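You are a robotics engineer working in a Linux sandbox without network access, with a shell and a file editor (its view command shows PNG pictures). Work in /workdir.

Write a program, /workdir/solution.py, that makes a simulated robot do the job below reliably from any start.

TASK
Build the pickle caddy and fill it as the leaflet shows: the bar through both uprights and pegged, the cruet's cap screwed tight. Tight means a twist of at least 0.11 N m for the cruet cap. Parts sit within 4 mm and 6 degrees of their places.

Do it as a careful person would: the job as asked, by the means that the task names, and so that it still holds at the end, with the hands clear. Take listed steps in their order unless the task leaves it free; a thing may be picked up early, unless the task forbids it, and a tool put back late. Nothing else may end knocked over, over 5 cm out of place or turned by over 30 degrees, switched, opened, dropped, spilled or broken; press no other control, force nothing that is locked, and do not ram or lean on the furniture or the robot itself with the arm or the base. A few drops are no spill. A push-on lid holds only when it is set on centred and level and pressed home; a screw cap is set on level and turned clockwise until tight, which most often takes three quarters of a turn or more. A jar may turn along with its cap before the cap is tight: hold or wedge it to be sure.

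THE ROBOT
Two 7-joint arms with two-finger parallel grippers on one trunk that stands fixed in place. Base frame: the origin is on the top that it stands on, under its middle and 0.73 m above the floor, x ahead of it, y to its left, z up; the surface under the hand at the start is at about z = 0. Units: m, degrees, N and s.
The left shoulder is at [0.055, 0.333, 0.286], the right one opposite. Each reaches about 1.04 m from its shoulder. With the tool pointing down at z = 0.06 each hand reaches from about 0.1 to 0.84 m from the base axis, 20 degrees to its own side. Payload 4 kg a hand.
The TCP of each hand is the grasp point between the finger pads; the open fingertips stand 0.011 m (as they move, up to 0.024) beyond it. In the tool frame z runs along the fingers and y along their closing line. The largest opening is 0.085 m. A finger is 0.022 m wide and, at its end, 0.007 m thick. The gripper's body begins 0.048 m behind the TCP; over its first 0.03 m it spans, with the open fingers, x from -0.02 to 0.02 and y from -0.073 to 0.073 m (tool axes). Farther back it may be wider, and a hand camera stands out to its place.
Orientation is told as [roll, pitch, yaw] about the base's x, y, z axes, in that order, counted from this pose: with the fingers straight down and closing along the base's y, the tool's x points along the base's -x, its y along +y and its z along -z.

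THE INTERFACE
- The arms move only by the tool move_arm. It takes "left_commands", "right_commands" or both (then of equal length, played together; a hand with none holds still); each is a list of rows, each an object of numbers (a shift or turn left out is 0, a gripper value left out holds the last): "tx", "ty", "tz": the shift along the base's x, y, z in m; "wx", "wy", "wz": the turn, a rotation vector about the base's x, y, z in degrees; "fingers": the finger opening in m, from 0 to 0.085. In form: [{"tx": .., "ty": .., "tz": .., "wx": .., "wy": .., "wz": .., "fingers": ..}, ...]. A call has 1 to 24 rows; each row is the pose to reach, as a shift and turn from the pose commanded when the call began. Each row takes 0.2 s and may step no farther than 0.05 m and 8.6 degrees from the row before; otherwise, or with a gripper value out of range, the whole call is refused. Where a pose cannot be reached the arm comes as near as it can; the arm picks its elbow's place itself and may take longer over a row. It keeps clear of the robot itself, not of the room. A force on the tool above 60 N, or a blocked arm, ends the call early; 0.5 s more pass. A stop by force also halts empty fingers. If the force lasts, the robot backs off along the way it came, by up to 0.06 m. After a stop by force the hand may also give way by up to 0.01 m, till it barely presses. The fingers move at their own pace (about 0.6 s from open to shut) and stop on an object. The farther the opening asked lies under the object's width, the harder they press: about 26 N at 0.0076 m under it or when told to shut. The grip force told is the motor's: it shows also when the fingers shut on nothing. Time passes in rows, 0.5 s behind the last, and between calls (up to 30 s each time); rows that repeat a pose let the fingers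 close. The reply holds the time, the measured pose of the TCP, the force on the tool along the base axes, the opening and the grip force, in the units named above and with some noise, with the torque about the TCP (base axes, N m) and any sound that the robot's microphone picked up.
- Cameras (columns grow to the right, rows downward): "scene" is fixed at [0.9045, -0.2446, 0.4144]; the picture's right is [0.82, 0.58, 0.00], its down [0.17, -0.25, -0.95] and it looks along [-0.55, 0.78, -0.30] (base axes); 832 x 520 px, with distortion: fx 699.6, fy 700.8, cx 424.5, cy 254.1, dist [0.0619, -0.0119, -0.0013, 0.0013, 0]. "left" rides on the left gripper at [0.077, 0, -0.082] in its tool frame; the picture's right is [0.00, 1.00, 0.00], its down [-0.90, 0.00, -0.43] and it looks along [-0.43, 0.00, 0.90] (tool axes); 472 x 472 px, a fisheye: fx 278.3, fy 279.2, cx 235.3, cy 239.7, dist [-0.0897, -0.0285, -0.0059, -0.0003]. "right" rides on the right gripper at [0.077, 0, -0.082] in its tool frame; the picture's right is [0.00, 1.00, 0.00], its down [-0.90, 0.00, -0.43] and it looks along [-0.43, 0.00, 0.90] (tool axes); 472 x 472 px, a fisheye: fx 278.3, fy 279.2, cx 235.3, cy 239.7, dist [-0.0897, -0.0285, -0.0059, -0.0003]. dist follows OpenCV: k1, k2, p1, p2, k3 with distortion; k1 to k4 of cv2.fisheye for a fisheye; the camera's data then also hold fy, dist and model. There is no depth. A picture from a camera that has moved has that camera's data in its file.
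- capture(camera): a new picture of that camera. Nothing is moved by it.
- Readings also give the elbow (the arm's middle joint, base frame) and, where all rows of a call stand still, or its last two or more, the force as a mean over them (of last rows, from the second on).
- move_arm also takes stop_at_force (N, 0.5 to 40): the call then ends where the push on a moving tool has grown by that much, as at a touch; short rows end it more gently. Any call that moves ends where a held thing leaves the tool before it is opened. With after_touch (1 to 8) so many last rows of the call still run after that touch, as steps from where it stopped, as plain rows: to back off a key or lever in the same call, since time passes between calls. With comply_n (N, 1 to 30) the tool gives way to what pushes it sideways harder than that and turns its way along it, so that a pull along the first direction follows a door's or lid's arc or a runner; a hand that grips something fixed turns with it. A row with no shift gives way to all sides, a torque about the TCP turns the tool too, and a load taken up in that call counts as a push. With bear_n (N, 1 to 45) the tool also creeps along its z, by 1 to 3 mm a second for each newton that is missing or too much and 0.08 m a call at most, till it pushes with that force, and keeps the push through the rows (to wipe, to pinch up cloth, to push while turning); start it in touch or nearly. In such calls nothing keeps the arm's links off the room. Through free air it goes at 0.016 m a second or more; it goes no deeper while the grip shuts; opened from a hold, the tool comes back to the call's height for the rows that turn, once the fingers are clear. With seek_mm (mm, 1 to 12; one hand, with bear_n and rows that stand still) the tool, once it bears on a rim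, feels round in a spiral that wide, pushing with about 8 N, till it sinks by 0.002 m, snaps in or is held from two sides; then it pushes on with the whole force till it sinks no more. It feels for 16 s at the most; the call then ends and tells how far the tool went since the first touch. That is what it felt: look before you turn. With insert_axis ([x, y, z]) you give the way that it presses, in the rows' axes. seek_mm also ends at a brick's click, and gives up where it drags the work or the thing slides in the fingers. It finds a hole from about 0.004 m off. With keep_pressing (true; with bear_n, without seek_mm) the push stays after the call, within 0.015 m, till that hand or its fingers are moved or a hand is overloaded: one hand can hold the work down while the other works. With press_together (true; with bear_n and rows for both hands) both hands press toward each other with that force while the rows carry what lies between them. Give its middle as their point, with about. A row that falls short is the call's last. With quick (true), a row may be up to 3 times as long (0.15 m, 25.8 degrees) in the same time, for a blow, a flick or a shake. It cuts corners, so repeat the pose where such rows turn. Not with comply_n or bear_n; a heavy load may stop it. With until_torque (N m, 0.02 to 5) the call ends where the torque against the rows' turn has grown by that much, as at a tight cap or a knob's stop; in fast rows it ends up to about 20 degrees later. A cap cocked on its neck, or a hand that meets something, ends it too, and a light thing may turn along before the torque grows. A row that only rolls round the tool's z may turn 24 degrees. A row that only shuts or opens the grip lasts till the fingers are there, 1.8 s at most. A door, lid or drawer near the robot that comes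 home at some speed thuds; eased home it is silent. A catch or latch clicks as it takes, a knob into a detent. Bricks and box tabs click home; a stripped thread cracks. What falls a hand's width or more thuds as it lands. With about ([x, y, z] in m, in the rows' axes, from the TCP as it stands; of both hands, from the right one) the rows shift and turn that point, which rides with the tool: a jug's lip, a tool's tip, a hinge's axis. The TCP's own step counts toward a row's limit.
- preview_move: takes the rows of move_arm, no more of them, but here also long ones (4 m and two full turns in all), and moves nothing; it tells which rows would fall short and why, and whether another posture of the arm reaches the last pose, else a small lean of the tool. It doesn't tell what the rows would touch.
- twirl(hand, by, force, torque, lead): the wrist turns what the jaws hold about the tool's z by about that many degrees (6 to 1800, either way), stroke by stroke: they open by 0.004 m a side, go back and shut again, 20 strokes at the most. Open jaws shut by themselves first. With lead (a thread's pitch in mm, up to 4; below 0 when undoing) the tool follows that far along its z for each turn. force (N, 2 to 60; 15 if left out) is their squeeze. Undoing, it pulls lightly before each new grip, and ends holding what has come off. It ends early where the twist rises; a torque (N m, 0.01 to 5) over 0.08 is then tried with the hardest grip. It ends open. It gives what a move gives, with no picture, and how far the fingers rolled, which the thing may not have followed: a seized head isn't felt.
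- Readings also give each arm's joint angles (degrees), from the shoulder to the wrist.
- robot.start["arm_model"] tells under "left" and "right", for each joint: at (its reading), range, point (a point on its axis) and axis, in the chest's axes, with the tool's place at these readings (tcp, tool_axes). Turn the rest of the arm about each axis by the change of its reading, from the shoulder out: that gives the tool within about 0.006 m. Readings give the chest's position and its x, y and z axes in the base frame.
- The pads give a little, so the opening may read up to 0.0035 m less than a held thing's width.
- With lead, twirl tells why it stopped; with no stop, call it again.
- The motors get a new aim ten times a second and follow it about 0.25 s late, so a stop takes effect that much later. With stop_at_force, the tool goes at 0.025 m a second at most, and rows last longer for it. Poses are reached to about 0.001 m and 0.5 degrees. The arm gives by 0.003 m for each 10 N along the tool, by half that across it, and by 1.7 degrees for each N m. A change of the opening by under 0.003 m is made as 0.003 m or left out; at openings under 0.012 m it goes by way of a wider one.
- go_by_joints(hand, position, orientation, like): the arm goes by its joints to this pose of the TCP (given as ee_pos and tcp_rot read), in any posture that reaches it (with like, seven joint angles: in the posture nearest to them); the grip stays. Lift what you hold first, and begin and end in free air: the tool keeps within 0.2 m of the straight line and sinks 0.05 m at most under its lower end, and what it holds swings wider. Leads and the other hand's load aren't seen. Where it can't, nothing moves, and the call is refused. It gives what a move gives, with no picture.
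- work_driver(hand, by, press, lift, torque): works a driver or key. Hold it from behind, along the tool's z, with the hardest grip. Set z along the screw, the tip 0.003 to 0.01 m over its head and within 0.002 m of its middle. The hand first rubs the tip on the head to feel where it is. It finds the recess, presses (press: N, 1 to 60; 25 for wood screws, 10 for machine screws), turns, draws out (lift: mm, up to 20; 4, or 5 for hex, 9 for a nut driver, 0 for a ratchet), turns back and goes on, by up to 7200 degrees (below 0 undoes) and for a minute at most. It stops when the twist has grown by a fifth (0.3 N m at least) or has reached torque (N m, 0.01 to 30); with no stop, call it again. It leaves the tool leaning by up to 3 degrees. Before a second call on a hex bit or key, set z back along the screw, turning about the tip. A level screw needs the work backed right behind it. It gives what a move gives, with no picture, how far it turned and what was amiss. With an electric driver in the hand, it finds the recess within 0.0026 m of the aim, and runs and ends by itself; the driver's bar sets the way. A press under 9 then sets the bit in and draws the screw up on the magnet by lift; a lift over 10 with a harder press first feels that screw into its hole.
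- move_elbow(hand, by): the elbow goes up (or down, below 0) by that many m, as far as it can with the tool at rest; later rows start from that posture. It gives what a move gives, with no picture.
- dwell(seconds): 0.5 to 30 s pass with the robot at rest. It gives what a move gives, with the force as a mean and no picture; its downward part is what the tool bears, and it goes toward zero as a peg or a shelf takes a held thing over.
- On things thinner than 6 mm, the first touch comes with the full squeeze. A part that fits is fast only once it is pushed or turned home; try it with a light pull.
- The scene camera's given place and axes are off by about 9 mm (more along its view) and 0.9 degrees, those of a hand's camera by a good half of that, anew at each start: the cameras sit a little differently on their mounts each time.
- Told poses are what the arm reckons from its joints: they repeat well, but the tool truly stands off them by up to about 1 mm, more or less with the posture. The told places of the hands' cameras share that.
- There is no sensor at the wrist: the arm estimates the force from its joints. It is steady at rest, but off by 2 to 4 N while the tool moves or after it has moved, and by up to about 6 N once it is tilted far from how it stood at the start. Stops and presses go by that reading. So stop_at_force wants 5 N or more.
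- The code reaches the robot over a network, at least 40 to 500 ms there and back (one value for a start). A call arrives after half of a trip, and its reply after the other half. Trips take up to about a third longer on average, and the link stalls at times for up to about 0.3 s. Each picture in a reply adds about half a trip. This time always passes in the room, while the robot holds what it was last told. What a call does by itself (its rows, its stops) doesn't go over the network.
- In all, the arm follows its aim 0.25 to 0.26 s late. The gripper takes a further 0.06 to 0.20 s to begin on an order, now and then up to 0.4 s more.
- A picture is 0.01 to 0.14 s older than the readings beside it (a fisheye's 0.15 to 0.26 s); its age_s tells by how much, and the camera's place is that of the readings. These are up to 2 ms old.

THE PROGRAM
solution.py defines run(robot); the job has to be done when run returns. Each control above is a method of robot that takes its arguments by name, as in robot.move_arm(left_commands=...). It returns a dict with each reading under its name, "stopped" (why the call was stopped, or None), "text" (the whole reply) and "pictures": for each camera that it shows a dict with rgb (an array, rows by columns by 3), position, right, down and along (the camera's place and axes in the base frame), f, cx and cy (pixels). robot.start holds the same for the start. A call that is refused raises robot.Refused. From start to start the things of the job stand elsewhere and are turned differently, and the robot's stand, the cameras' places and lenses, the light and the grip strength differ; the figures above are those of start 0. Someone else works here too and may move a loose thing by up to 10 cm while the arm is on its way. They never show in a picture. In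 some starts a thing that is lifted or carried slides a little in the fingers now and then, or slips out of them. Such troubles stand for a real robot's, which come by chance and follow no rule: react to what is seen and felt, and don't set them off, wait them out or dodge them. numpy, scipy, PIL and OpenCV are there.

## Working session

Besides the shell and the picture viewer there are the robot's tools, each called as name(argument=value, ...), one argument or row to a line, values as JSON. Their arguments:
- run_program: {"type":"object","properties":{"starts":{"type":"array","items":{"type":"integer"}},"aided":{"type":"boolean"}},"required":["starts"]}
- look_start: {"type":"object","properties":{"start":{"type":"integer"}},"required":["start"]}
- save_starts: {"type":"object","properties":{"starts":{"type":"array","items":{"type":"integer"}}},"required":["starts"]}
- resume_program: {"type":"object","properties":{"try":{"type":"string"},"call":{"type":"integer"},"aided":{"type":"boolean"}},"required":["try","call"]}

Start 0 reads:
t: 0.0
left_ee_pos: [0.2126, 0.7796, 0.2886]
left_tcp_rot: [0.0, 0.0, 0.0]
left_wrist_force: [0.0, 0.0, 0.0]
left_torque: [0.0, 0.0, 0.0]
left_opening: 0.0852
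left_grip_force: 0.1
left_joint angles: [-57.7, 24.1, 21.2, 80.3, -8.7, 77.2, -100.8]
left_elbow: [0.148, 0.4798, 0.6689]
right_ee_pos: [0.4514, 0.0887, 0.2711]
right_tcp_rot: [0.0, 0.0, 0.0]
right_wrist_force: [0.0, 0.0, 0.0]
right_torque: [0.0, 0.0, 0.0]
right_opening: 0.0852
right_grip_force: 0.0
right_joint angles: [48.7, 38.2, 4.2, 58.4, -2.6, 83.5, 134.8]
right_elbow: [0.2361, -0.1382, 0.616]
chest position: [-0.0001, 0.0001, 0.2857]
chest axes: [[1.0, -0.0002, 0.0], [0.0002, 1.0, 0.0], [0.0, 0.0, 1.0]]
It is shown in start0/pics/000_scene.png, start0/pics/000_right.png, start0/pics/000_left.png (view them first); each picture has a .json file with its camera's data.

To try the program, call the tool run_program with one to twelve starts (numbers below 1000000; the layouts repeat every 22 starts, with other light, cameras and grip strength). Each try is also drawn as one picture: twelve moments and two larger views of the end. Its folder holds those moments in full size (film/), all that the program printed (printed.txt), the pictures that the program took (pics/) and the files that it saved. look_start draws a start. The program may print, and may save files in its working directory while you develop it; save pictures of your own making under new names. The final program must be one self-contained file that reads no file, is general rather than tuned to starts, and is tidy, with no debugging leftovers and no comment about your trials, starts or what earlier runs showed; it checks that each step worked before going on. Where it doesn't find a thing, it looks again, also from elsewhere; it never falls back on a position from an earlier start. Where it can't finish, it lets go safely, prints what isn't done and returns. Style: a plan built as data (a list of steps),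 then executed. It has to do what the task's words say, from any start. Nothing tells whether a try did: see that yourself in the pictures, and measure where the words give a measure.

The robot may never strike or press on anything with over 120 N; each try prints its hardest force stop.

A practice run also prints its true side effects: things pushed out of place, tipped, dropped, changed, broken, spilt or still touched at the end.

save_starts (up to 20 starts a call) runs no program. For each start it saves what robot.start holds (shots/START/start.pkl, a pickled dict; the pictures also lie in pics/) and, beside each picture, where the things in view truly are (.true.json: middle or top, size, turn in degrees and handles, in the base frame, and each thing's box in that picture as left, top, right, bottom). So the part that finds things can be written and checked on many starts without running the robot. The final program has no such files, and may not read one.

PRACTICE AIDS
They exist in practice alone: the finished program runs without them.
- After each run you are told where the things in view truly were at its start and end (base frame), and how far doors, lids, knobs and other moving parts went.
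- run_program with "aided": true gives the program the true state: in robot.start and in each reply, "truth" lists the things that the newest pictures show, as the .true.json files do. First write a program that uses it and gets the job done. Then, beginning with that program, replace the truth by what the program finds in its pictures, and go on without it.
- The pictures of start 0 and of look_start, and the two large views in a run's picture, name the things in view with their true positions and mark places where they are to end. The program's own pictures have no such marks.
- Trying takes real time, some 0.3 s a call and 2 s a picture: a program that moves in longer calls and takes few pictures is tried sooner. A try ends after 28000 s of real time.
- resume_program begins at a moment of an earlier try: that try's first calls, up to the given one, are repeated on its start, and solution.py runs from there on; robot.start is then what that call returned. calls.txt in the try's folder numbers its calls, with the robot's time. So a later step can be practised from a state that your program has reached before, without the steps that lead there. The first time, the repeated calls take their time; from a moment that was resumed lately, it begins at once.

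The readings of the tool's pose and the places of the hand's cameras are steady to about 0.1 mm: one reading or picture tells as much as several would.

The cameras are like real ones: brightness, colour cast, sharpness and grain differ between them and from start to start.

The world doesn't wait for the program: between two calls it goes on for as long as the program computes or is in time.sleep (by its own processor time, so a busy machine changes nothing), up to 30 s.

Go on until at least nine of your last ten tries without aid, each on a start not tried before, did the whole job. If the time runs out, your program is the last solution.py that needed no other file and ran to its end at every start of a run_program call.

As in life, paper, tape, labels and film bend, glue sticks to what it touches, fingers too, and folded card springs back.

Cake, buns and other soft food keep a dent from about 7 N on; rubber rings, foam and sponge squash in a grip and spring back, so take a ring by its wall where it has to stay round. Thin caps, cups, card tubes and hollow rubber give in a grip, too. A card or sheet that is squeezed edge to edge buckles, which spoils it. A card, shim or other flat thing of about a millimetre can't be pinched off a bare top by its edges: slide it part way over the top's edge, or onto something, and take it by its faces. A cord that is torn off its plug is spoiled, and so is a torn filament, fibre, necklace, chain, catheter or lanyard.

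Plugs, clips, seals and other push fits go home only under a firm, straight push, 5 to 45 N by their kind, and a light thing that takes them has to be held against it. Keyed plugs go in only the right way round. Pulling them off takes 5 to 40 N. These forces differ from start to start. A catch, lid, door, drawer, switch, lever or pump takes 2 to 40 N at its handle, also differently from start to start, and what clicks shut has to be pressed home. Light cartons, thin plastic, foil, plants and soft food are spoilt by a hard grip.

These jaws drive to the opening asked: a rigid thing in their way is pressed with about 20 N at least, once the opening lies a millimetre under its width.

```bash
cd /workdir; ls -laR . | head -50; cat start0/pics/*.json; nproc; python3 -V; pip list 2>/dev/null
```

```text
.:
total 16
drwxr-xr-x  4 agent agent 4096 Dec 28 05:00 .
drwxr-xr-x 22 root  root  4096 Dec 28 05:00 ..
drwxr-xr-x  2 agent agent 4096 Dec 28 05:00 pics
drwxr-xr-x  3 agent agent 4096 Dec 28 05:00 start0

./pics:
total 8
drwxr-xr-x 2 agent agent 4096 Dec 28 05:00 .
drwxr-xr-x 4 agent agent 4096 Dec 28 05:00 ..

./start0:
total 12
drwxr-xr-x 3 agent agent 4096 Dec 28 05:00 .
drwxr-xr-x 4 agent agent 4096 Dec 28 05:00 ..
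drwxr-xr-x 2 agent agent 4096 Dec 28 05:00 pics

./start0/pics:
total 1224
drwxr-xr-x 2 agent agent   4096 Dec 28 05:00 .
drwxr-xr-x 3 agent agent   4096 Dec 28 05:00 ..
-rw-r--r-- 1 agent agent    275 Jan  1  1970 000_left.json
-rw-r--r-- 1 agent agent 373789 Jan  1  1970 000_left.png
-rw-r--r-- 1 agent agent    272 Jan  1  1970 000_right.json
-rw-r--r-- 1 agent agent 306744 Jan  1  1970 000_right.png
-rw-r--r-- 1 agent agent    276 Jan  1  1970 000_scene.json
-rw-r--r-- 1 agent agent 546903 Jan  1  1970 000_scene.png
{"position": [0.136, 0.7797, 0.3695], "right": [0.0011, 1.0, -0.0008], "down": [0.9025, -0.0007, 0.4307], "along": [0.4307, -0.0013, -0.9025], "f": 278.3, "cx": 235.3, "cy": 239.7, "fy": 279.2, "dist": [-0.0897, -0.0285, -0.0059, -0.0003], "model": "fisheye", "age_s": 0.185}{"position": [0.374, 0.0884, 0.3526], "right": [0.0008, 1.0, 0.0001], "down": [0.9024, -0.0007, 0.431], "along": [0.431, -0.0002, -0.9024], "f": 278.3, "cx": 235.3, "cy": 239.7, "fy": 279.2, "dist": [-0.0897, -0.0285, -0.0059, -0.0003], "model": "fisheye", "age_s": 0.221}{"position": [0.9045, -0.2446, 0.4144], "right": [0.8173, 0.5763, 0.0], "down": [0.1747, -0.2477, -0.953], "along": [-0.5492, 0.7788, -0.3031], "f": 699.6, "cx": 424.5, "cy": 254.1, "fy": 700.8, "dist": [0.0619, -0.0119, -0.0013, 0.0013, 0], "model": "radial", "age_s": 0.139}2
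Python 3.13.15
```

View /workdir/start0/pics/000_scene.png

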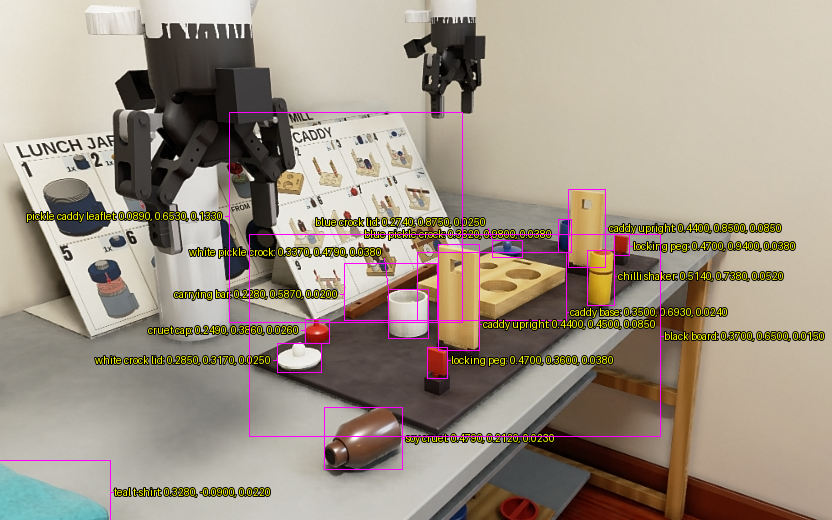

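View /workdir/start0/pics/000_right.png

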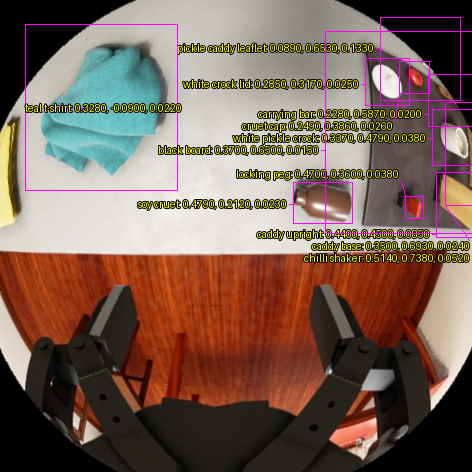

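View /workdir/start0/pics/000_left.png

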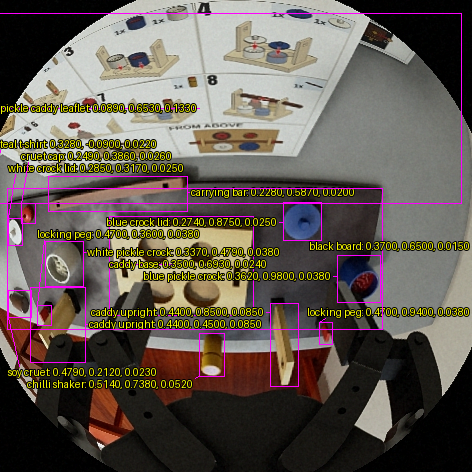

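save_starts(
  starts=[0,1,2,3,4,5,6,7,8,9,10],
)

```text
shots/0: start.pkl, pics/000_scene.true.json, pics/000_right.true.json, pics/000_left.true.json
shots/1: start.pkl, pics/000_scene.true.json, pics/000_right.true.json, pics/000_left.true.json
shots/2: start.pkl, pics/000_scene.true.json, pics/000_right.true.json, pics/000_left.true.json
shots/3: start.pkl, pics/000_scene.true.json, pics/000_right.true.json, pics/000_left.true.json
shots/4: start.pkl, pics/000_scene.true.json, pics/000_right.true.json, pics/000_left.true.json
shots/5: start.pkl, pics/000_scene.true.json, pics/000_right.true.json, pics/000_left.true.json
shots/6: start.pkl, pics/000_scene.true.json, pics/000_right.true.json, pics/000_left.true.json
shots/7: start.pkl, pics/000_scene.true.json, pics/000_right.true.json, pics/000_left.true.json
shots/8: start.pkl, pics/000_scene.true.json, pics/000_right.true.json, pics/000_left.true.json
shots/9: start.pkl, pics/000_scene.true.json, pics/000_right.true.json, pics/000_left.true.json
shots/10: start.pkl, pics/000_scene.true.json, pics/000_right.true.json, pics/000_left.true.json
```

look_start(
  start=1,
)

```text
t: 0.0
left_ee_pos: [0.0624, 0.6768, 0.3098]
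left_tcp_rot: [0.0, 0.0, 0.0]
left_wrist_force: [0.0, 0.0, 0.0]
left_torque: [0.0, 0.0, 0.0]
left_opening: 0.0851
left_grip_force: 0.1
left_joint angles: [-80.8, 5.8, 10.1, 100.0, -1.1, 74.3, -88.9]
left_elbow: [0.0619, 0.3739, 0.704]
right_ee_pos: [0.3752, 0.0321, 0.3384]
right_tcp_rot: [0.0, -0.1, 0.0]
right_wrist_force: [0.0, 0.0, 0.0]
right_torque: [0.0, 0.0, 0.0]
right_opening: 0.0851
right_grip_force: 0.1
right_joint angles: [49.3, 23.2, 0.8, 71.2, -0.3, 85.5, 131.4]
right_elbow: [0.1721, -0.2079, 0.6719]
chest position: [-0.0002, 0.0, 0.2859]
chest axes: [[1.0, -0.0002, 0.0], [0.0002, 1.0, 0.0], [0.0, 0.0, 1.0]]
pictures: runs/002_start1/pics/000_scene.png, runs/002_start1/pics/000_right.png, runs/002_start1/pics/000_left.png
```

```bash
cd /workdir; cat shots/0/pics/000_left.true.json; echo; cat shots/0/pics/000_scene.true.json; echo; python3 -c "
import pickle
s=pickle.load(open('shots/0/start.pkl','rb'))
for k,v in s.items():
    if k=='pictures':
        for c,p in v.items(): print(c,{a:(b if a!='rgb' else b.shape) for a,b in p.items()})
    else: print(k,repr(v))
"; python3 -c "
import cv2,scipy,numpy;print(cv2.__version__,scipy.__version__,numpy.__version__)"; python3 -c "import matplotlib; print(matplotlib.__version__)"; free -g
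```

```text
{"time_s": 0.0, "things": [{"name": "caddy base", "centre": [0.35, 0.693, 0.024], "size": [0.21, 0.15, 0.024], "yaw": 86.0, "tilt": 0, "foot_top_z": [0.012, 0.036], "box": [109, 216, 253, 315]}, {"name": "white pickle crock", "centre": [0.337, 0.479, 0.038], "size": [0.056, 0.056, 0.052], "yaw": -11.0, "tilt": 0, "foot_top_z": [0.012, 0.064], "box": [45, 241, 83, 286]}, {"name": "blue pickle crock", "centre": [0.362, 0.98, 0.038], "size": [0.056, 0.056, 0.052], "yaw": 179.0, "tilt": 0, "foot_top_z": [0.012, 0.064], "box": [337, 255, 380, 302]}, {"name": "soy cruet", "centre": [0.479, 0.212, 0.023], "size": [0.046, 0.046, 0.074], "yaw": -10.0, "tilt": 90, "foot_top_z": [-0.004, 0.05], "box": [8, 290, 31, 317]}, {"name": "chilli shaker", "centre": [0.514, 0.738, 0.052], "size": [0.034, 0.034, 0.08], "yaw": 63.0, "tilt": 0, "foot_top_z": [0.012, 0.092], "box": [199, 333, 224, 376]}, {"name": "caddy upright", "centre": [0.44, 0.45, 0.085], "size": [0.01, 0.056, 0.146], "yaw": 90.0, "tilt": 0, "foot_top_z": [0.012, 0.158], "box": [30, 287, 85, 362]}, {"name": "locking peg", "centre": [0.47, 0.36, 0.038], "size": [0.007, 0.024, 0.052], "yaw": 90.0, "tilt": 0, "foot_top_z": [0.012, 0.064], "box": [37, 305, 51, 325]}, {"name": "caddy upright", "centre": [0.44, 0.85, 0.085], "size": [0.01, 0.056, 0.146], "yaw": 90.0, "tilt": 0, "foot_top_z": [0.012, 0.158], "box": [270, 303, 298, 386]}, {"name": "locking peg", "centre": [0.47, 0.94, 0.038], "size": [0.007, 0.024, 0.052], "yaw": 90.0, "tilt": 0, "foot_top_z": [0.012, 0.064], "box": [319, 322, 332, 344]}, {"name": "carrying bar", "centre": [0.228, 0.587, 0.02], "size": [0.25, 0.016, 0.016], "yaw": 95.0, "tilt": 0, "foot_top_z": [0.012, 0.028], "box": [48, 176, 187, 211]}, {"name": "white crock lid", "centre": [0.285, 0.317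, 0.025], "size": [0.056, 0.056, 0.026], "yaw": 106.0, "tilt": 0, "foot_top_z": [0.012, 0.038], "box": [8, 218, 22, 245]}, {"name": "blue crock lid", "centre": [0.274, 0.875, 0.025], "size": [0.056, 0.056, 0.026], "yaw": 106.0, "tilt": 0, "foot_top_z": [0.012, 0.038], "box": [283, 202, 321, 240]}, {"name": "cruet cap", "centre": [0.249, 0.386, 0.026], "size": [0.032, 0.032, 0.028], "yaw": 41.0, "tilt": 0, "foot_top_z": [0.012, 0.04], "box": [21, 203, 35, 223]}, {"name": "pickle caddy leaflet", "centre": [0.089, 0.653, 0.133], "size": [0.42, 0.193, 0.265], "yaw": 91.0, "tilt": 0, "foot_top_z": [0.0, 0.265], "box": [-23, 13, 461, 203]}, {"name": "teal t-shirt", "centre": [0.328, -0.09, 0.022], "corners": [[0.439, -0.072, 0.015], [0.325, 0.005, 0.017], [0.222, -0.121, 0.01], [0.384, -0.206, 0.005]], "top_z": 0.065, "own_corners": [[0.379, -0.067, 0.003], [0.324, -0.096, 0.002], [0.296, -0.028, 0.001], [0.372, -0.205, 0.002]], "lies_open": 0.22, "neck": [0.283, -0.125, 0.002], "box": [-24, 219, -15, 276]}, {"name": "black board", "centre": [0.37, 0.65, 0.015], "size": [0.72, 0.3, 0.03], "yaw": 90.0, "tilt": 0, "foot_top_z": [0.0, 0.03], "box": [7, 188, 382, 329]}]}
{"time_s": 0.0, "things": [{"name": "caddy base", "centre": [0.35, 0.693, 0.024], "size": [0.21, 0.15, 0.024], "yaw": 86.0, "tilt": 0, "foot_top_z": [0.012, 0.036], "box": [417, 252, 566, 320]}, {"name": "white pickle crock", "centre": [0.337, 0.479, 0.038], "size": [0.056, 0.056, 0.052], "yaw": -11.0, "tilt": 0, "foot_top_z": [0.012, 0.064], "box": [388, 289, 428, 338]}, {"name": "blue pickle crock", "centre": [0.362, 0.98, 0.038], "size": [0.056, 0.056, 0.052], "yaw": 179.0, "tilt": 0, "foot_top_z": [0.012, 0.064], "box": [558, 219, 571, 252]}, {"name": "soy cruet", "centre": [0.479, 0.212, 0.023], "size": [0.046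, 0.046, 0.074], "yaw": -10.0, "tilt": 90, "foot_top_z": [-0.004, 0.05], "box": [324, 407, 402, 469]}, {"name": "chilli shaker", "centre": [0.514, 0.738, 0.052], "size": [0.034, 0.034, 0.08], "yaw": 63.0, "tilt": 0, "foot_top_z": [0.012, 0.092], "box": [587, 250, 614, 305]}, {"name": "caddy upright", "centre": [0.44, 0.45, 0.085], "size": [0.01, 0.056, 0.146], "yaw": 90.0, "tilt": 0, "foot_top_z": [0.012, 0.158], "box": [438, 244, 479, 350]}, {"name": "locking peg", "centre": [0.47, 0.36, 0.038], "size": [0.007, 0.024, 0.052], "yaw": 90.0, "tilt": 0, "foot_top_z": [0.012, 0.064], "box": [427, 347, 447, 378]}, {"name": "caddy upright", "centre": [0.44, 0.85, 0.085], "size": [0.01, 0.056, 0.146], "yaw": 90.0, "tilt": 0, "foot_top_z": [0.012, 0.158], "box": [568, 189, 605, 267]}, {"name": "locking peg", "centre": [0.47, 0.94, 0.038], "size": [0.007, 0.024, 0.052], "yaw": 90.0, "tilt": 0, "foot_top_z": [0.012, 0.064], "box": [614, 234, 629, 255]}, {"name": "carrying bar", "centre": [0.228, 0.587, 0.02], "size": [0.25, 0.016, 0.016], "yaw": 95.0, "tilt": 0, "foot_top_z": [0.012, 0.028], "box": [344, 263, 437, 320]}, {"name": "white crock lid", "centre": [0.285, 0.317, 0.025], "size": [0.056, 0.056, 0.026], "yaw": 106.0, "tilt": 0, "foot_top_z": [0.012, 0.038], "box": [277, 343, 321, 372]}, {"name": "blue crock lid", "centre": [0.274, 0.875, 0.025], "size": [0.056, 0.056, 0.026], "yaw": 106.0, "tilt": 0, "foot_top_z": [0.012, 0.038], "box": [492, 240, 522, 257]}, {"name": "cruet cap", "centre": [0.249, 0.386, 0.026], "size": [0.032, 0.032, 0.028], "yaw": 41.0, "tilt": 0, "foot_top_z": [0.012, 0.04], "box": [305, 319, 329, 343]}, {"name": "pickle caddy leaflet", "centre": [0.089, 0.653, 0.133], "size": [0.42, 0.193, 0.265], "yaw": 91.0, "tilt": 0, "foot_top_z": [0.0, 0.265], "box":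 [229, 112, 462, 322]}, {"name": "teal t-shirt", "centre": [0.328, -0.09, 0.022], "corners": [[0.439, -0.072, 0.015], [0.325, 0.005, 0.017], [0.222, -0.121, 0.01], [0.384, -0.206, 0.005]], "top_z": 0.065, "own_corners": [[0.379, -0.067, 0.003], [0.324, -0.096, 0.002], [0.296, -0.028, 0.001], [0.372, -0.205, 0.002]], "lies_open": 0.22, "neck": [0.283, -0.125, 0.002], "box": [-11, 460, 110, 526]}, {"name": "black board", "centre": [0.37, 0.65, 0.015], "size": [0.72, 0.3, 0.03], "yaw": 90.0, "tilt": 0, "foot_top_z": [0.0, 0.03], "box": [249, 234, 660, 436]}]}
stopped None
text 't: 0.0\nleft_ee_pos: [0.2126, 0.7796, 0.2886]\nleft_tcp_rot: [0.0, 0.0, 0.0]\nleft_wrist_force: [0.0, 0.0, 0.0]\nleft_torque: [0.0, 0.0, 0.0]\nleft_opening: 0.0852\nleft_grip_force: 0.1\nleft_joint angles: [-57.7, 24.1, 21.2, 80.3, -8.7, 77.2, -100.8]\nleft_elbow: [0.148, 0.4798, 0.6689]\nright_ee_pos: [0.4514, 0.0887, 0.2711]\nright_tcp_rot: [0.0, 0.0, 0.0]\nright_wrist_force: [0.0, 0.0, 0.0]\nright_torque: [0.0, 0.0, 0.0]\nright_opening: 0.0852\nright_grip_force: 0.0\nright_joint angles: [48.7, 38.2, 4.2, 58.4, -2.6, 83.5, 134.8]\nright_elbow: [0.2361, -0.1382, 0.616]\nchest position: [-0.0001, 0.0001, 0.2857]\nchest axes: [[1.0, -0.0002, 0.0], [0.0002, 1.0, 0.0], [0.0, 0.0, 1.0]]'
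t 0.0
left_ee_pos [0.2126, 0.7796, 0.2886]
left_tcp_rot [0.0, 0.0, 0.0]
left_wrist_force [0.0, 0.0, 0.0]
left_torque [0.0, 0.0, 0.0]
left_opening 0.0852
left_grip_force 0.1
left_joint angles [-57.7, 24.1, 21.2, 80.3, -8.7, 77.2, -100.8]
left_elbow [0.148, 0.4798, 0.6689]
right_ee_pos [0.4514, 0.0887, 0.2711]
right_tcp_rot [0.0, 0.0, 0.0]
right_wrist_force [0.0, 0.0, 0.0]
right_torque [0.0, 0.0, 0.0]
right_opening 0.0852
right_grip_force 0.0
right_joint angles [48.7, 38.2, 4.2, 58.4, -2.6, 83.5, 134.8]
right_elbow [0.2361, -0.1382, 0.616]
chest position [-0.0001, 0.0001, 0.2857]
chest axes [[1.0, -0.0002, 0.0], [0.0002, 1.0, 0.0], [0.0, 0.0, 1.0]]
scene {'position': array([ 0.9045, -0.2446,  0.4144]), 'right': array([0.8173, 0.5763, 0.    ]), 'down': array([ 0.1747, -0.2477, -0.953 ]), 'along': array([-0.5492,  0.7788, -0.3031]), 'f': 699.6, 'cx': 424.5, 'cy': 254.1, 'fy': 700.8, 'dist': array([ 0.0619, -0.0119, -0.0013,  0.0013,  0.    ]), 'model': 'radial', 'age_s': 0.139, 'rgb': (520, 832, 3)}
right {'position': array([0.374 , 0.0884, 0.3526]), 'right': array([8.e-04, 1.e+00, 1.e-04]), 'down': array([ 9.024e-01, -7.000e-04,  4.310e-01]), 'along': array([ 4.310e-01, -2.000e-04, -9.024e-01]), 'f': 278.3, 'cx': 235.3, 'cy': 239.7, 'fy': 279.2, 'dist': array([-0.0897, -0.0285, -0.0059, -0.0003]), 'model': 'fisheye', 'age_s': 0.221, 'rgb': (472, 472, 3)}
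left {'position': array([0.136 , 0.7797, 0.3695]), 'right': array([ 1.1e-03,  1.0e+00, -8.0e-04]), 'down': array([ 9.025e-01, -7.000e-04,  4.307e-01]), 'along': array([ 0.4307, -0.0013, -0.9025]), 'f': 278.3, 'cx': 235.3, 'cy': 239.7, 'fy': 279.2, 'dist': array([-0.0897, -0.0285, -0.0059, -0.0003]), 'model': 'fisheye', 'age_s': 0.185, 'rgb': (472, 472, 3)}
arm_model {'left': {'at': [-57.7, 24.13, 21.18, 80.34, -8.7, 77.16, -100.84], 'range': [[-175.0, 175.0], [-126.0, 126.0], [-175.0, 175.0], [2.0, 145.0], [-175.0, 175.0], [-117.0, 117.0], [-175.0, 175.0]], 'point': [[0.06, 0.33, -0.1283], [0.0555, 0.3329, 0.0], [0.096, 0.409, 0.192], [0.1481, 0.4803, 0.3831], [0.1926, 0.6784, 0.3358], [0.2122, 0.7798, 0.3122], [0.2123, 0.7797, 0.1448]], 'axis': [[0.0, 0.0, -1.0], [-0.8453, 0.5343, 0.0], [0.2184, 0.3455, 0.9126], [-0.9644, 0.2194, 0.1477], [0.1838, 0.9575, -0.2225], [-0.9821, 0.1885, 0.0002], [-0.0003, -0.0003, -1.0]], 'slides': [False, False, False, False, False, False, False], 'tcp': [0.2123, 0.7797, 0.0027], 'tool_axes': [[-1.0, 0.0004, 0.0003], [0.0004, 1.0, -0.0003], [-0.0003, -0.0003, -1.0]]}, 'right': {'at': [48.75, 38.17, 4.2, 58.41, -2.63, 83.48, 134.84], 'range': [[-175.0, 175.0], [-126.0, 126.0], [-175.0, 175.0], [2.0, 145.0], [-175.0, 175.0], [-117.0, 117.0], [-175.0, 175.0]], 'point': [[0.06, -0.33, -0.1283], [0.064, -0.3335, 0.0], [0.1546, -0.24, 0.1654], [0.2358, -0.1378, 0.3305], [0.3773, 0.0135, 0.3066], [0.4514, 0.0882, 0.2946], [0.4512, 0.0884, 0.1272]], 'axis': [[0.0, 0.0, 1.0], [-0.7518, 0.6594, 0.0], [-0.4075, -0.4646, -0.7862], [-0.7119, 0.7009, -0.0452], [-0.7007, -0.7044, 0.1133], [-0.7089, 0.7053, 0.0004], [0.0, -0.0005, 1.0]], 'slides': [False, False, False, False, False, False, False], 'tcp': [0.4512, 0.0885, -0.0149], 'tool_axes': [[-1.0, 0.0002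, 0.0], [0.0002, 1.0, 0.0005], [0.0, 0.0005, -1.0]]}}
4.12.0 1.16.1 2.3.5
               total        used        free      shared  buff/cache   available
Mem:               3           0           3           0           0           3
Swap:              0           0           0Traceback (most recent call last):
  File "<string>", line 1, in <module>
    import matplotlib; print(matplotlib.__version__)
    ^^^^^^^^^^^^^^^^^
ModuleNotFoundError: No module named 'matplotlib'
```

View /workdir/runs/002_start1/pics/000_scene.png

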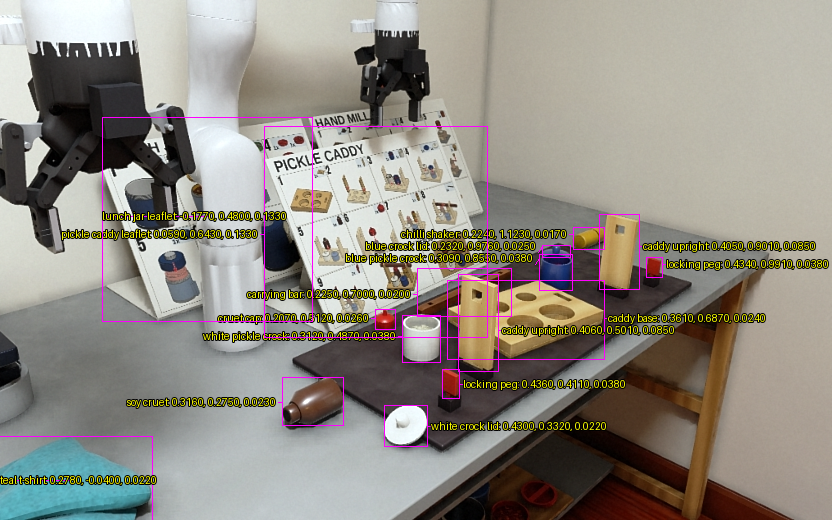

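save_starts(
  starts=[11,12,13,14,15,16,17,18,19,20,21],
)

```text
shots/11: start.pkl, pics/000_scene.true.json, pics/000_right.true.json, pics/000_left.true.json
shots/12: start.pkl, pics/000_scene.true.json, pics/000_right.true.json, pics/000_left.true.json
shots/13: start.pkl, pics/000_scene.true.json, pics/000_right.true.json, pics/000_left.true.json
shots/14: start.pkl, pics/000_scene.true.json, pics/000_right.true.json, pics/000_left.true.json
shots/15: start.pkl, pics/000_scene.true.json, pics/000_right.true.json, pics/000_left.true.json
shots/16: start.pkl, pics/000_scene.true.json, pics/000_right.true.json, pics/000_left.true.json
shots/17: start.pkl, pics/000_scene.true.json, pics/000_right.true.json, pics/000_left.true.json
shots/18: start.pkl, pics/000_scene.true.json, pics/000_right.true.json, pics/000_left.true.json
shots/19: start.pkl, pics/000_scene.true.json, pics/000_right.true.json, pics/000_left.true.json
shots/20: start.pkl, pics/000_scene.true.json, pics/000_right.true.json, pics/000_left.true.json
shots/21: start.pkl, pics/000_scene.true.json, pics/000_right.true.json, pics/000_left.true.json
```

```bash
cd /workdir; cat > tab.py <<'E'
import json,glob,pickle,sys
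for s in map(int,sys.argv[1:]):
    th={}
    for c in ['scene','left','right']:
        for t in json.load(open(f'shots/{s}/pics/000_{c}.true.json'))['things']:
            th[(t['name'],tuple(t['centre']))]=t
    st=pickle.load(open(f'shots/{s}/start.pkl','rb'))
    print('==',s,st['left_ee_pos'],st['right_ee_pos'],st['scene']['position'])
    for k in sorted(th):
        t=th[k]
        print('  %-22s'%k[0],t['centre'],t.get('size'),t.get('yaw'),t.get('tilt'),t.get('foot_top_z'), {a:b for a,b in t.items() if a not in ('name','centre','size','yaw','tilt','foot_top_z','box','corners','own_corners','neck','lies_open')} or '')
E
python3 tab.py 1 2 3 4 5 6
```

```text
Traceback (most recent call last):
  File "/workdir/tab.py", line 8, in <module>
    print('==',s,st['left_ee_pos'],st['right_ee_pos'],st['scene']['position'])
                                                      ~~^^^^^^^^^
KeyError: 'scene'
```

```bash
cd /workdir; sed -i "s/st\['scene'\]/st['pictures']['scene']/" tab.py; python3 tab.py 1 2 3 4 5 6 7 8
```

```text
== 1 [0.0624, 0.6768, 0.3098] [0.3752, 0.0321, 0.3384] [ 0.9489 -0.2148  0.5304]
  blue crock lid         [0.232, 0.976, 0.025] [0.056, 0.056, 0.026] 117.0 0 [0.012, 0.038] 
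  blue pickle crock      [0.309, 0.855, 0.038] [0.056, 0.056, 0.052] 66.0 0 [0.012, 0.064] 
  caddy base             [0.361, 0.687, 0.024] [0.21, 0.15, 0.024] 80.0 0 [0.012, 0.036] 
  caddy upright          [0.405, 0.901, 0.085] [0.01, 0.056, 0.146] 90.0 0 [0.012, 0.158] 
  caddy upright          [0.406, 0.501, 0.085] [0.01, 0.056, 0.146] 90.0 0 [0.012, 0.158] 
  carrying bar           [0.225, 0.7, 0.02] [0.25, 0.016, 0.016] 90.0 0 [0.012, 0.028] 
  chilli shaker          [0.224, 1.123, 0.017] [0.034, 0.034, 0.08] -2.0 90 [-0.007, 0.04] 
  cruet cap              [0.207, 0.512, 0.026] [0.032, 0.032, 0.028] 81.0 0 [0.012, 0.04] 
  locking peg            [0.434, 0.991, 0.038] [0.007, 0.024, 0.052] 90.0 0 [0.012, 0.064] 
  locking peg            [0.436, 0.411, 0.038] [0.007, 0.024, 0.052] 90.0 0 [0.012, 0.064] 
  lunch jar leaflet      [-0.177, 0.48, 0.133] [0.42, 0.193, 0.265] 90.0 0 [0.0, 0.265] 
  pickle caddy leaflet   [0.059, 0.643, 0.133] [0.42, 0.193, 0.265] 92.0 0 [0.0, 0.265] 
  soy cruet              [0.316, 0.275, 0.023] [0.046, 0.046, 0.074] 179.0 90 [-0.004, 0.05] 
  teal t-shirt           [0.278, -0.04, 0.022] None None None None {'top_z': 0.065}
  white crock lid        [0.43, 0.332, 0.022] [0.056, 0.056, 0.026] 49.0 28 [-0.008, 0.052] 
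  white pickle crock     [0.312, 0.487, 0.038] [0.056, 0.056, 0.052] 96.0 0 [0.012, 0.064] 
== 2 [0.068, 0.8051, 0.2555] [0.3758, 0.0252, 0.2638] [ 1.1335 -0.4813  0.7355]
  black board            [0.279, 0.69, 0.015] [0.72, 0.3, 0.03] 91.0 0 [0.0, 0.03] 
  blue crock lid         [0.099, 1.003, 0.019] [0.056, 0.056, 0.026] -22.0 16 [-0.004, 0.042] 
  blue pickle crock      [0.276, 0.832, 0.038] [0.056, 0.056, 0.052] -172.0 0 [0.012, 0.064] 
  caddy base             [0.381, 0.657, 0.024] [0.21, 0.15, 0.024] 95.0 0 [0.012, 0.036] 
  caddy upright          [0.345, 0.892, 0.085] [0.01, 0.056, 0.146] 91.0 0 [0.012, 0.158] 
  caddy upright          [0.354, 0.492, 0.085] [0.01, 0.056, 0.146] 91.0 0 [0.012, 0.158] 
  carrying bar           [0.169, 0.687, 0.02] [0.25, 0.016, 0.016] 91.0 0 [0.012, 0.028] 
  chilli shaker          [0.411, 0.902, 0.052] [0.034, 0.034, 0.08] -34.0 0 [0.012, 0.092] 
  cruet cap              [0.167, 0.476, 0.026] [0.032, 0.032, 0.028] -95.0 0 [0.012, 0.04] 
  locking peg            [0.372, 0.982, 0.038] [0.007, 0.024, 0.052] 91.0 0 [0.012, 0.064] 
  locking peg            [0.386, 0.402, 0.038] [0.007, 0.024, 0.052] 91.0 0 [0.012, 0.064] 
  pickle caddy leaflet   [-0.005, 0.694, 0.133] [0.42, 0.193, 0.265] 91.0 0 [0.0, 0.265] 
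  soy cruet              [0.266, 0.4, 0.049] [0.046, 0.046, 0.074] 88.0 0 [0.012, 0.086] 
  teal t-shirt           [0.228, -0.04, 0.022] None None None None {'top_z': 0.065}
  white crock lid        [0.385, 0.321, 0.021] [0.056, 0.056, 0.026] 113.0 24 [-0.005, 0.048] 
  white pickle crock     [0.239, 0.504, 0.038] [0.056, 0.056, 0.052] 91.0 0 [0.012, 0.064] 
== 3 [0.2071, 0.7813, 0.269] [0.3694, 0.0676, 0.281] [ 1.064  -0.5868  0.4066]
  black board            [0.32, 0.6, 0.015] [0.72, 0.3, 0.03] 90.0 0 [0.0, 0.03] 
  blue crock lid         [0.195, 0.84, 0.025] [0.056, 0.056, 0.026] 79.0 0 [0.012, 0.038] 
  blue pickle crock      [0.275, 0.785, 0.038] [0.056, 0.056, 0.052] 90.0 0 [0.012, 0.064] 
  caddy base             [0.358, 0.597, 0.024] [0.21, 0.15, 0.024] 3.0 0 [0.012, 0.036] 
  caddy upright          [0.39, 0.4, 0.085] [0.01, 0.056, 0.146] 90.0 0 [0.012, 0.158] 
  caddy upright          [0.39, 0.8, 0.085] [0.01, 0.056, 0.146] 90.0 0 [0.012, 0.158] 
  carrying bar           [0.21, 0.6, 0.02] [0.25, 0.016, 0.016] 90.0 0 [0.012, 0.028] 
  chilli shaker          [0.299, 0.719, 0.052] [0.034, 0.034, 0.08] 33.0 0 [0.012, 0.092] 
  cruet cap              [0.152, 0.353, 0.014] [0.032, 0.032, 0.028] 93.0 0 [0.0, 0.028] 
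  locking peg            [0.42, 0.31, 0.038] [0.007, 0.024, 0.052] 90.0 0 [0.012, 0.064] 
  locking peg            [0.42, 0.89, 0.038] [0.007, 0.024, 0.052] 90.0 0 [0.012, 0.064] 
  pickle caddy leaflet   [0.045, 0.675, 0.133] [0.42, 0.193, 0.265] 90.0 0 [0.0, 0.265] 
  soy cruet              [0.368, 0.216, 0.037] [0.046, 0.046, 0.074] 124.0 0 [0.0, 0.074] 
  teal t-shirt           [0.278, -0.14, 0.022] None None None None {'top_z': 0.065}
  white crock lid        [0.233, 0.274, 0.025] [0.056, 0.056, 0.026] 94.0 0 [0.012, 0.038] 
  white pickle crock     [0.483, 0.415, 0.035] [0.056, 0.056, 0.052] -168.0 26 [-0.003, 0.072] 
== 4 [0.1693, 0.6624, 0.3576] [0.3762, 0.0034, 0.3211] [ 0.9479 -0.3443  0.4899]
  black board            [0.37, 0.65, 0.015] [0.72, 0.3, 0.03] 90.0 0 [0.0, 0.03] 
  blue crock lid         [0.196, 0.964, 0.019] [0.056, 0.056, 0.026] -42.0 16 [-0.004, 0.042] 
  blue pickle crock      [0.31, 0.873, 0.038] [0.056, 0.056, 0.052] 101.0 0 [0.012, 0.064] 
  caddy base             [0.466, 0.584, 0.024] [0.21, 0.15, 0.024] 99.0 0 [0.012, 0.036] 
  caddy upright          [0.44, 0.45, 0.085] [0.01, 0.056, 0.146] 90.0 0 [0.012, 0.158] 
  caddy upright          [0.44, 0.85, 0.085] [0.01, 0.056, 0.146] 90.0 0 [0.012, 0.158] 
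  carrying bar           [0.26, 0.65, 0.02] [0.25, 0.016, 0.016] 90.0 0 [0.012, 0.028] 
  chilli shaker          [0.304, 0.942, 0.052] [0.034, 0.034, 0.08] 21.0 0 [0.012, 0.092] 
  cruet cap              [0.205, 0.335, 0.02] [0.032, 0.032, 0.028] 98.0 29 [-0.001, 0.041] 
  locking peg            [0.47, 0.36, 0.038] [0.007, 0.024, 0.052] 90.0 0 [0.012, 0.064] 
  locking peg            [0.47, 0.94, 0.038] [0.007, 0.024, 0.052] 90.0 0 [0.012, 0.064] 
  pickle caddy leaflet   [0.104, 0.661, 0.133] [0.42, 0.193, 0.265] 91.0 0 [0.0, 0.265] 
  soy cruet              [0.352, 0.265, 0.037] [0.046, 0.046, 0.074] 88.0 0 [0.0, 0.074] 
  teal t-shirt           [0.328, -0.09, 0.022] None None None None {'top_z': 0.065}
  white crock lid        [0.311, 0.341, 0.025] [0.056, 0.056, 0.026] 8.0 0 [0.012, 0.038] 
  white pickle crock     [0.325, 0.465, 0.038] [0.056, 0.056, 0.052] 90.0 0 [0.012, 0.064] 
== 5 [0.0722, 0.8052, 0.3045] [0.3731, 0.0496, 0.2665] [ 1.0186 -0.5529  0.5182]
  blue crock lid         [0.266, 0.892, 0.025] [0.056, 0.056, 0.026] -61.0 0 [0.012, 0.038] 
  blue pickle crock      [0.379, 1.023, 0.034] [0.056, 0.056, 0.052] 104.0 25 [-0.003, 0.072] 
  caddy base             [0.43, 0.686, 0.024] [0.21, 0.15, 0.024] 87.0 0 [0.012, 0.036] 
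  caddy upright          [0.44, 0.45, 0.085] [0.01, 0.056, 0.146] 90.0 0 [0.012, 0.158] 
  caddy upright          [0.44, 0.85, 0.085] [0.01, 0.056, 0.146] 90.0 0 [0.012, 0.158] 
  carrying bar           [0.246, 0.674, 0.02] [0.25, 0.016, 0.016] 104.0 0 [0.012, 0.028] 
  chilli shaker          [0.351, 0.913, 0.052] [0.034, 0.034, 0.08] -130.0 0 [0.012, 0.092] 
  cruet cap              [0.236, 0.428, 0.026] [0.032, 0.032, 0.028] -158.0 0 [0.012, 0.04] 
  hand mill leaflet      [-0.127, 0.87, 0.133] [0.42, 0.193, 0.265] 90.0 0 [0.0, 0.265] 
  locking peg            [0.47, 0.36, 0.038] [0.007, 0.024, 0.052] 90.0 0 [0.012, 0.064] 
  locking peg            [0.47, 0.94, 0.038] [0.007, 0.024, 0.052] 90.0 0 [0.012, 0.064] 
  pickle caddy leaflet   [0.091, 0.626, 0.133] [0.42, 0.193, 0.265] 91.0 0 [0.0, 0.265] 
  soy cruet              [0.346, 0.266, 0.037] [0.046, 0.046, 0.074] -144.0 0 [0.0, 0.074] 
  teal t-shirt           [0.328, -0.09, 0.022] None None None None {'top_z': 0.065}
  white crock lid        [0.26, 0.313, 0.025] [0.056, 0.056, 0.026] -88.0 0 [0.012, 0.038] 
  white pickle crock     [0.541, 0.471, 0.033] [0.056, 0.056, 0.052] -96.0 18 [-0.002, 0.067] 
== 6 [0.378, 0.5005, 0.3532] [0.3763, 0.0087, 0.3464] [ 1.0434 -0.2304  0.394 ]
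  black board            [0.372, 0.647, 0.015] [0.72, 0.3, 0.03] 91.0 0 [0.0, 0.03] 
  blue crock lid         [0.192, 0.964, 0.019] [0.056, 0.056, 0.026] 62.0 16 [-0.004, 0.041] 
  blue pickle crock      [0.33, 0.852, 0.038] [0.056, 0.056, 0.052] -83.0 0 [0.012, 0.064] 
  caddy base             [0.406, 0.684, 0.024] [0.21, 0.15, 0.024] 1.0 0 [0.012, 0.036] 
  caddy upright          [0.439, 0.848, 0.085] [0.01, 0.056, 0.146] 91.0 0 [0.012, 0.158] 
  caddy upright          [0.445, 0.449, 0.085] [0.01, 0.056, 0.146] 91.0 0 [0.012, 0.158] 
  carrying bar           [0.272, 0.565, 0.02] [0.25, 0.016, 0.016] -88.0 0 [0.012, 0.028] 
  chilli shaker          [0.4, 1.076, 0.017] [0.034, 0.034, 0.08] 3.0 90 [-0.007, 0.04] 
  cruet cap              [0.212, 0.388, 0.02] [0.032, 0.032, 0.028] 99.0 29 [-0.001, 0.041] 
  locking peg            [0.467, 0.939, 0.038] [0.007, 0.024, 0.052] 91.0 0 [0.012, 0.064] 
  locking peg            [0.477, 0.359, 0.038] [0.007, 0.024, 0.052] 91.0 0 [0.012, 0.064] 
  pickle caddy leaflet   [0.102, 0.649, 0.133] [0.42, 0.193, 0.265] 91.0 0 [0.0, 0.265] 
  soy cruet              [0.402, 0.306, 0.049] [0.046, 0.046, 0.074] -98.0 0 [0.012, 0.086] 
  teal t-shirt           [0.328, -0.09, 0.022] None None None None {'top_z': 0.065}
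  white crock lid        [0.306, 0.267, 0.019] [0.056, 0.056, 0.026] 141.0 18 [-0.005, 0.044] 
  white pickle crock     [0.355, 0.441, 0.038] [0.056, 0.056, 0.052] 5.0 0 [0.012, 0.064] 
== 7 [0.2049, 0.7802, 0.2978] [0.3702, 0.0672, 0.2751] [ 0.689  -0.2639  0.5555]
  black board            [0.32, 0.6, 0.015] [0.72, 0.3, 0.03] 90.0 0 [0.0, 0.03] 
  blue crock lid         [0.198, 0.863, 0.025] [0.056, 0.056, 0.026] -175.0 0 [0.012, 0.038] 
  blue pickle crock      [0.492, 0.935, 0.033] [0.056, 0.056, 0.052] -23.0 17 [-0.003, 0.068] 
  caddy base             [0.363, 0.609, 0.024] [0.21, 0.15, 0.024] -95.0 0 [0.012, 0.036] 
  caddy upright          [0.39, 0.4, 0.085] [0.01, 0.056, 0.146] 90.0 0 [0.012, 0.158] 
  caddy upright          [0.39, 0.8, 0.085] [0.01, 0.056, 0.146] 90.0 0 [0.012, 0.158] 
  carrying bar           [0.218, 0.691, 0.02] [0.25, 0.016, 0.016] -89.0 0 [0.012, 0.028] 
  chilli shaker          [0.302, 0.898, 0.052] [0.034, 0.034, 0.08] 142.0 0 [0.012, 0.092] 
  cruet cap              [0.151, 0.297, 0.014] [0.032, 0.032, 0.028] -119.0 0 [0.0, 0.028] 
  locking peg            [0.42, 0.31, 0.038] [0.007, 0.024, 0.052] 90.0 0 [0.012, 0.064] 
  locking peg            [0.42, 0.89, 0.038] [0.007, 0.024, 0.052] 90.0 0 [0.012, 0.064] 
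  pickle caddy leaflet   [0.046, 0.649, 0.133] [0.42, 0.193, 0.265] 89.0 0 [0.0, 0.265] 
  soy cruet              [0.294, 0.21, 0.037] [0.046, 0.046, 0.074] -93.0 0 [0.0, 0.074] 
  teal t-shirt           [0.278, -0.14, 0.022] None None None None {'top_z': 0.065}
  white crock lid        [0.305, 0.284, 0.025] [0.056, 0.056, 0.026] -93.0 0 [0.012, 0.038] 
  white pickle crock     [0.253, 0.405, 0.038] [0.056, 0.056, 0.052] -65.0 0 [0.012, 0.064] 
== 8 [0.2051, 0.7806, 0.3013] [0.4521, 0.0824, 0.2935] [ 0.9053 -0.3021  0.3747]
  black board            [0.367, 0.667, 0.015] [0.72, 0.3, 0.03] 90.0 0 [0.0, 0.03] 
  blue crock lid         [0.262, 0.967, 0.025] [0.056, 0.056, 0.026] -76.0 0 [0.012, 0.038] 
  blue pickle crock      [0.321, 0.826, 0.038] [0.056, 0.056, 0.052] -56.0 0 [0.012, 0.064] 
  caddy base             [0.445, 0.618, 0.024] [0.21, 0.15, 0.024] -10.0 0 [0.012, 0.036] 
  caddy upright          [0.436, 0.867, 0.085] [0.01, 0.056, 0.146] 90.0 0 [0.012, 0.158] 
  caddy upright          [0.438, 0.467, 0.085] [0.01, 0.056, 0.146] 90.0 0 [0.012, 0.158] 
  carrying bar           [0.257, 0.667, 0.02] [0.25, 0.016, 0.016] 90.0 0 [0.012, 0.028] 
  chilli shaker          [0.478, 0.753, 0.052] [0.034, 0.034, 0.08] -178.0 0 [0.012, 0.092] 
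  cruet cap              [0.236, 0.445, 0.026] [0.032, 0.032, 0.028] 40.0 0 [0.012, 0.04] 
  locking peg            [0.466, 0.957, 0.038] [0.007, 0.024, 0.052] 90.0 0 [0.012, 0.064] 
  locking peg            [0.468, 0.377, 0.038] [0.007, 0.024, 0.052] 90.0 0 [0.012, 0.064] 
  pickle caddy leaflet   [0.094, 0.634, 0.133] [0.42, 0.193, 0.265] 92.0 0 [0.0, 0.265] 
  soy cruet              [0.354, 0.395, 0.049] [0.046, 0.046, 0.074] 3.0 0 [0.012, 0.086] 
  teal t-shirt           [0.328, -0.09, 0.022] None None None None {'top_z': 0.065}
  white crock lid        [0.439, 0.291, 0.02] [0.056, 0.056, 0.026] 26.0 20 [-0.005, 0.045] 
  white pickle crock     [0.323, 0.482, 0.038] [0.056, 0.056, 0.052] 90.0 0 [0.012, 0.064] 
```

```bash
cd /workdir; python3 -c "
from PIL import Image,ImageDraw
import pickle
for k,(a,b) in enumerate([(0,6),(6,12),(12,18),(18,22)]):
    W=Image.new('RGB',(832*2,520*3))
    for i,s in enumerate(range(a,b)):
        st=pickle.load(open(f'shots/{s}/start.pkl','rb'))
        im=Image.fromarray(st['pictures']['scene']['rgb']); ImageDraw.Draw(im).text((5,5),str(s),fill=(255,0,0),font_size=30)
        W.paste(im,(832*(i%2),520*(i//2)))
    W.save(f'pics/scenes{k}.png')
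"
```

```text
(no output)
```

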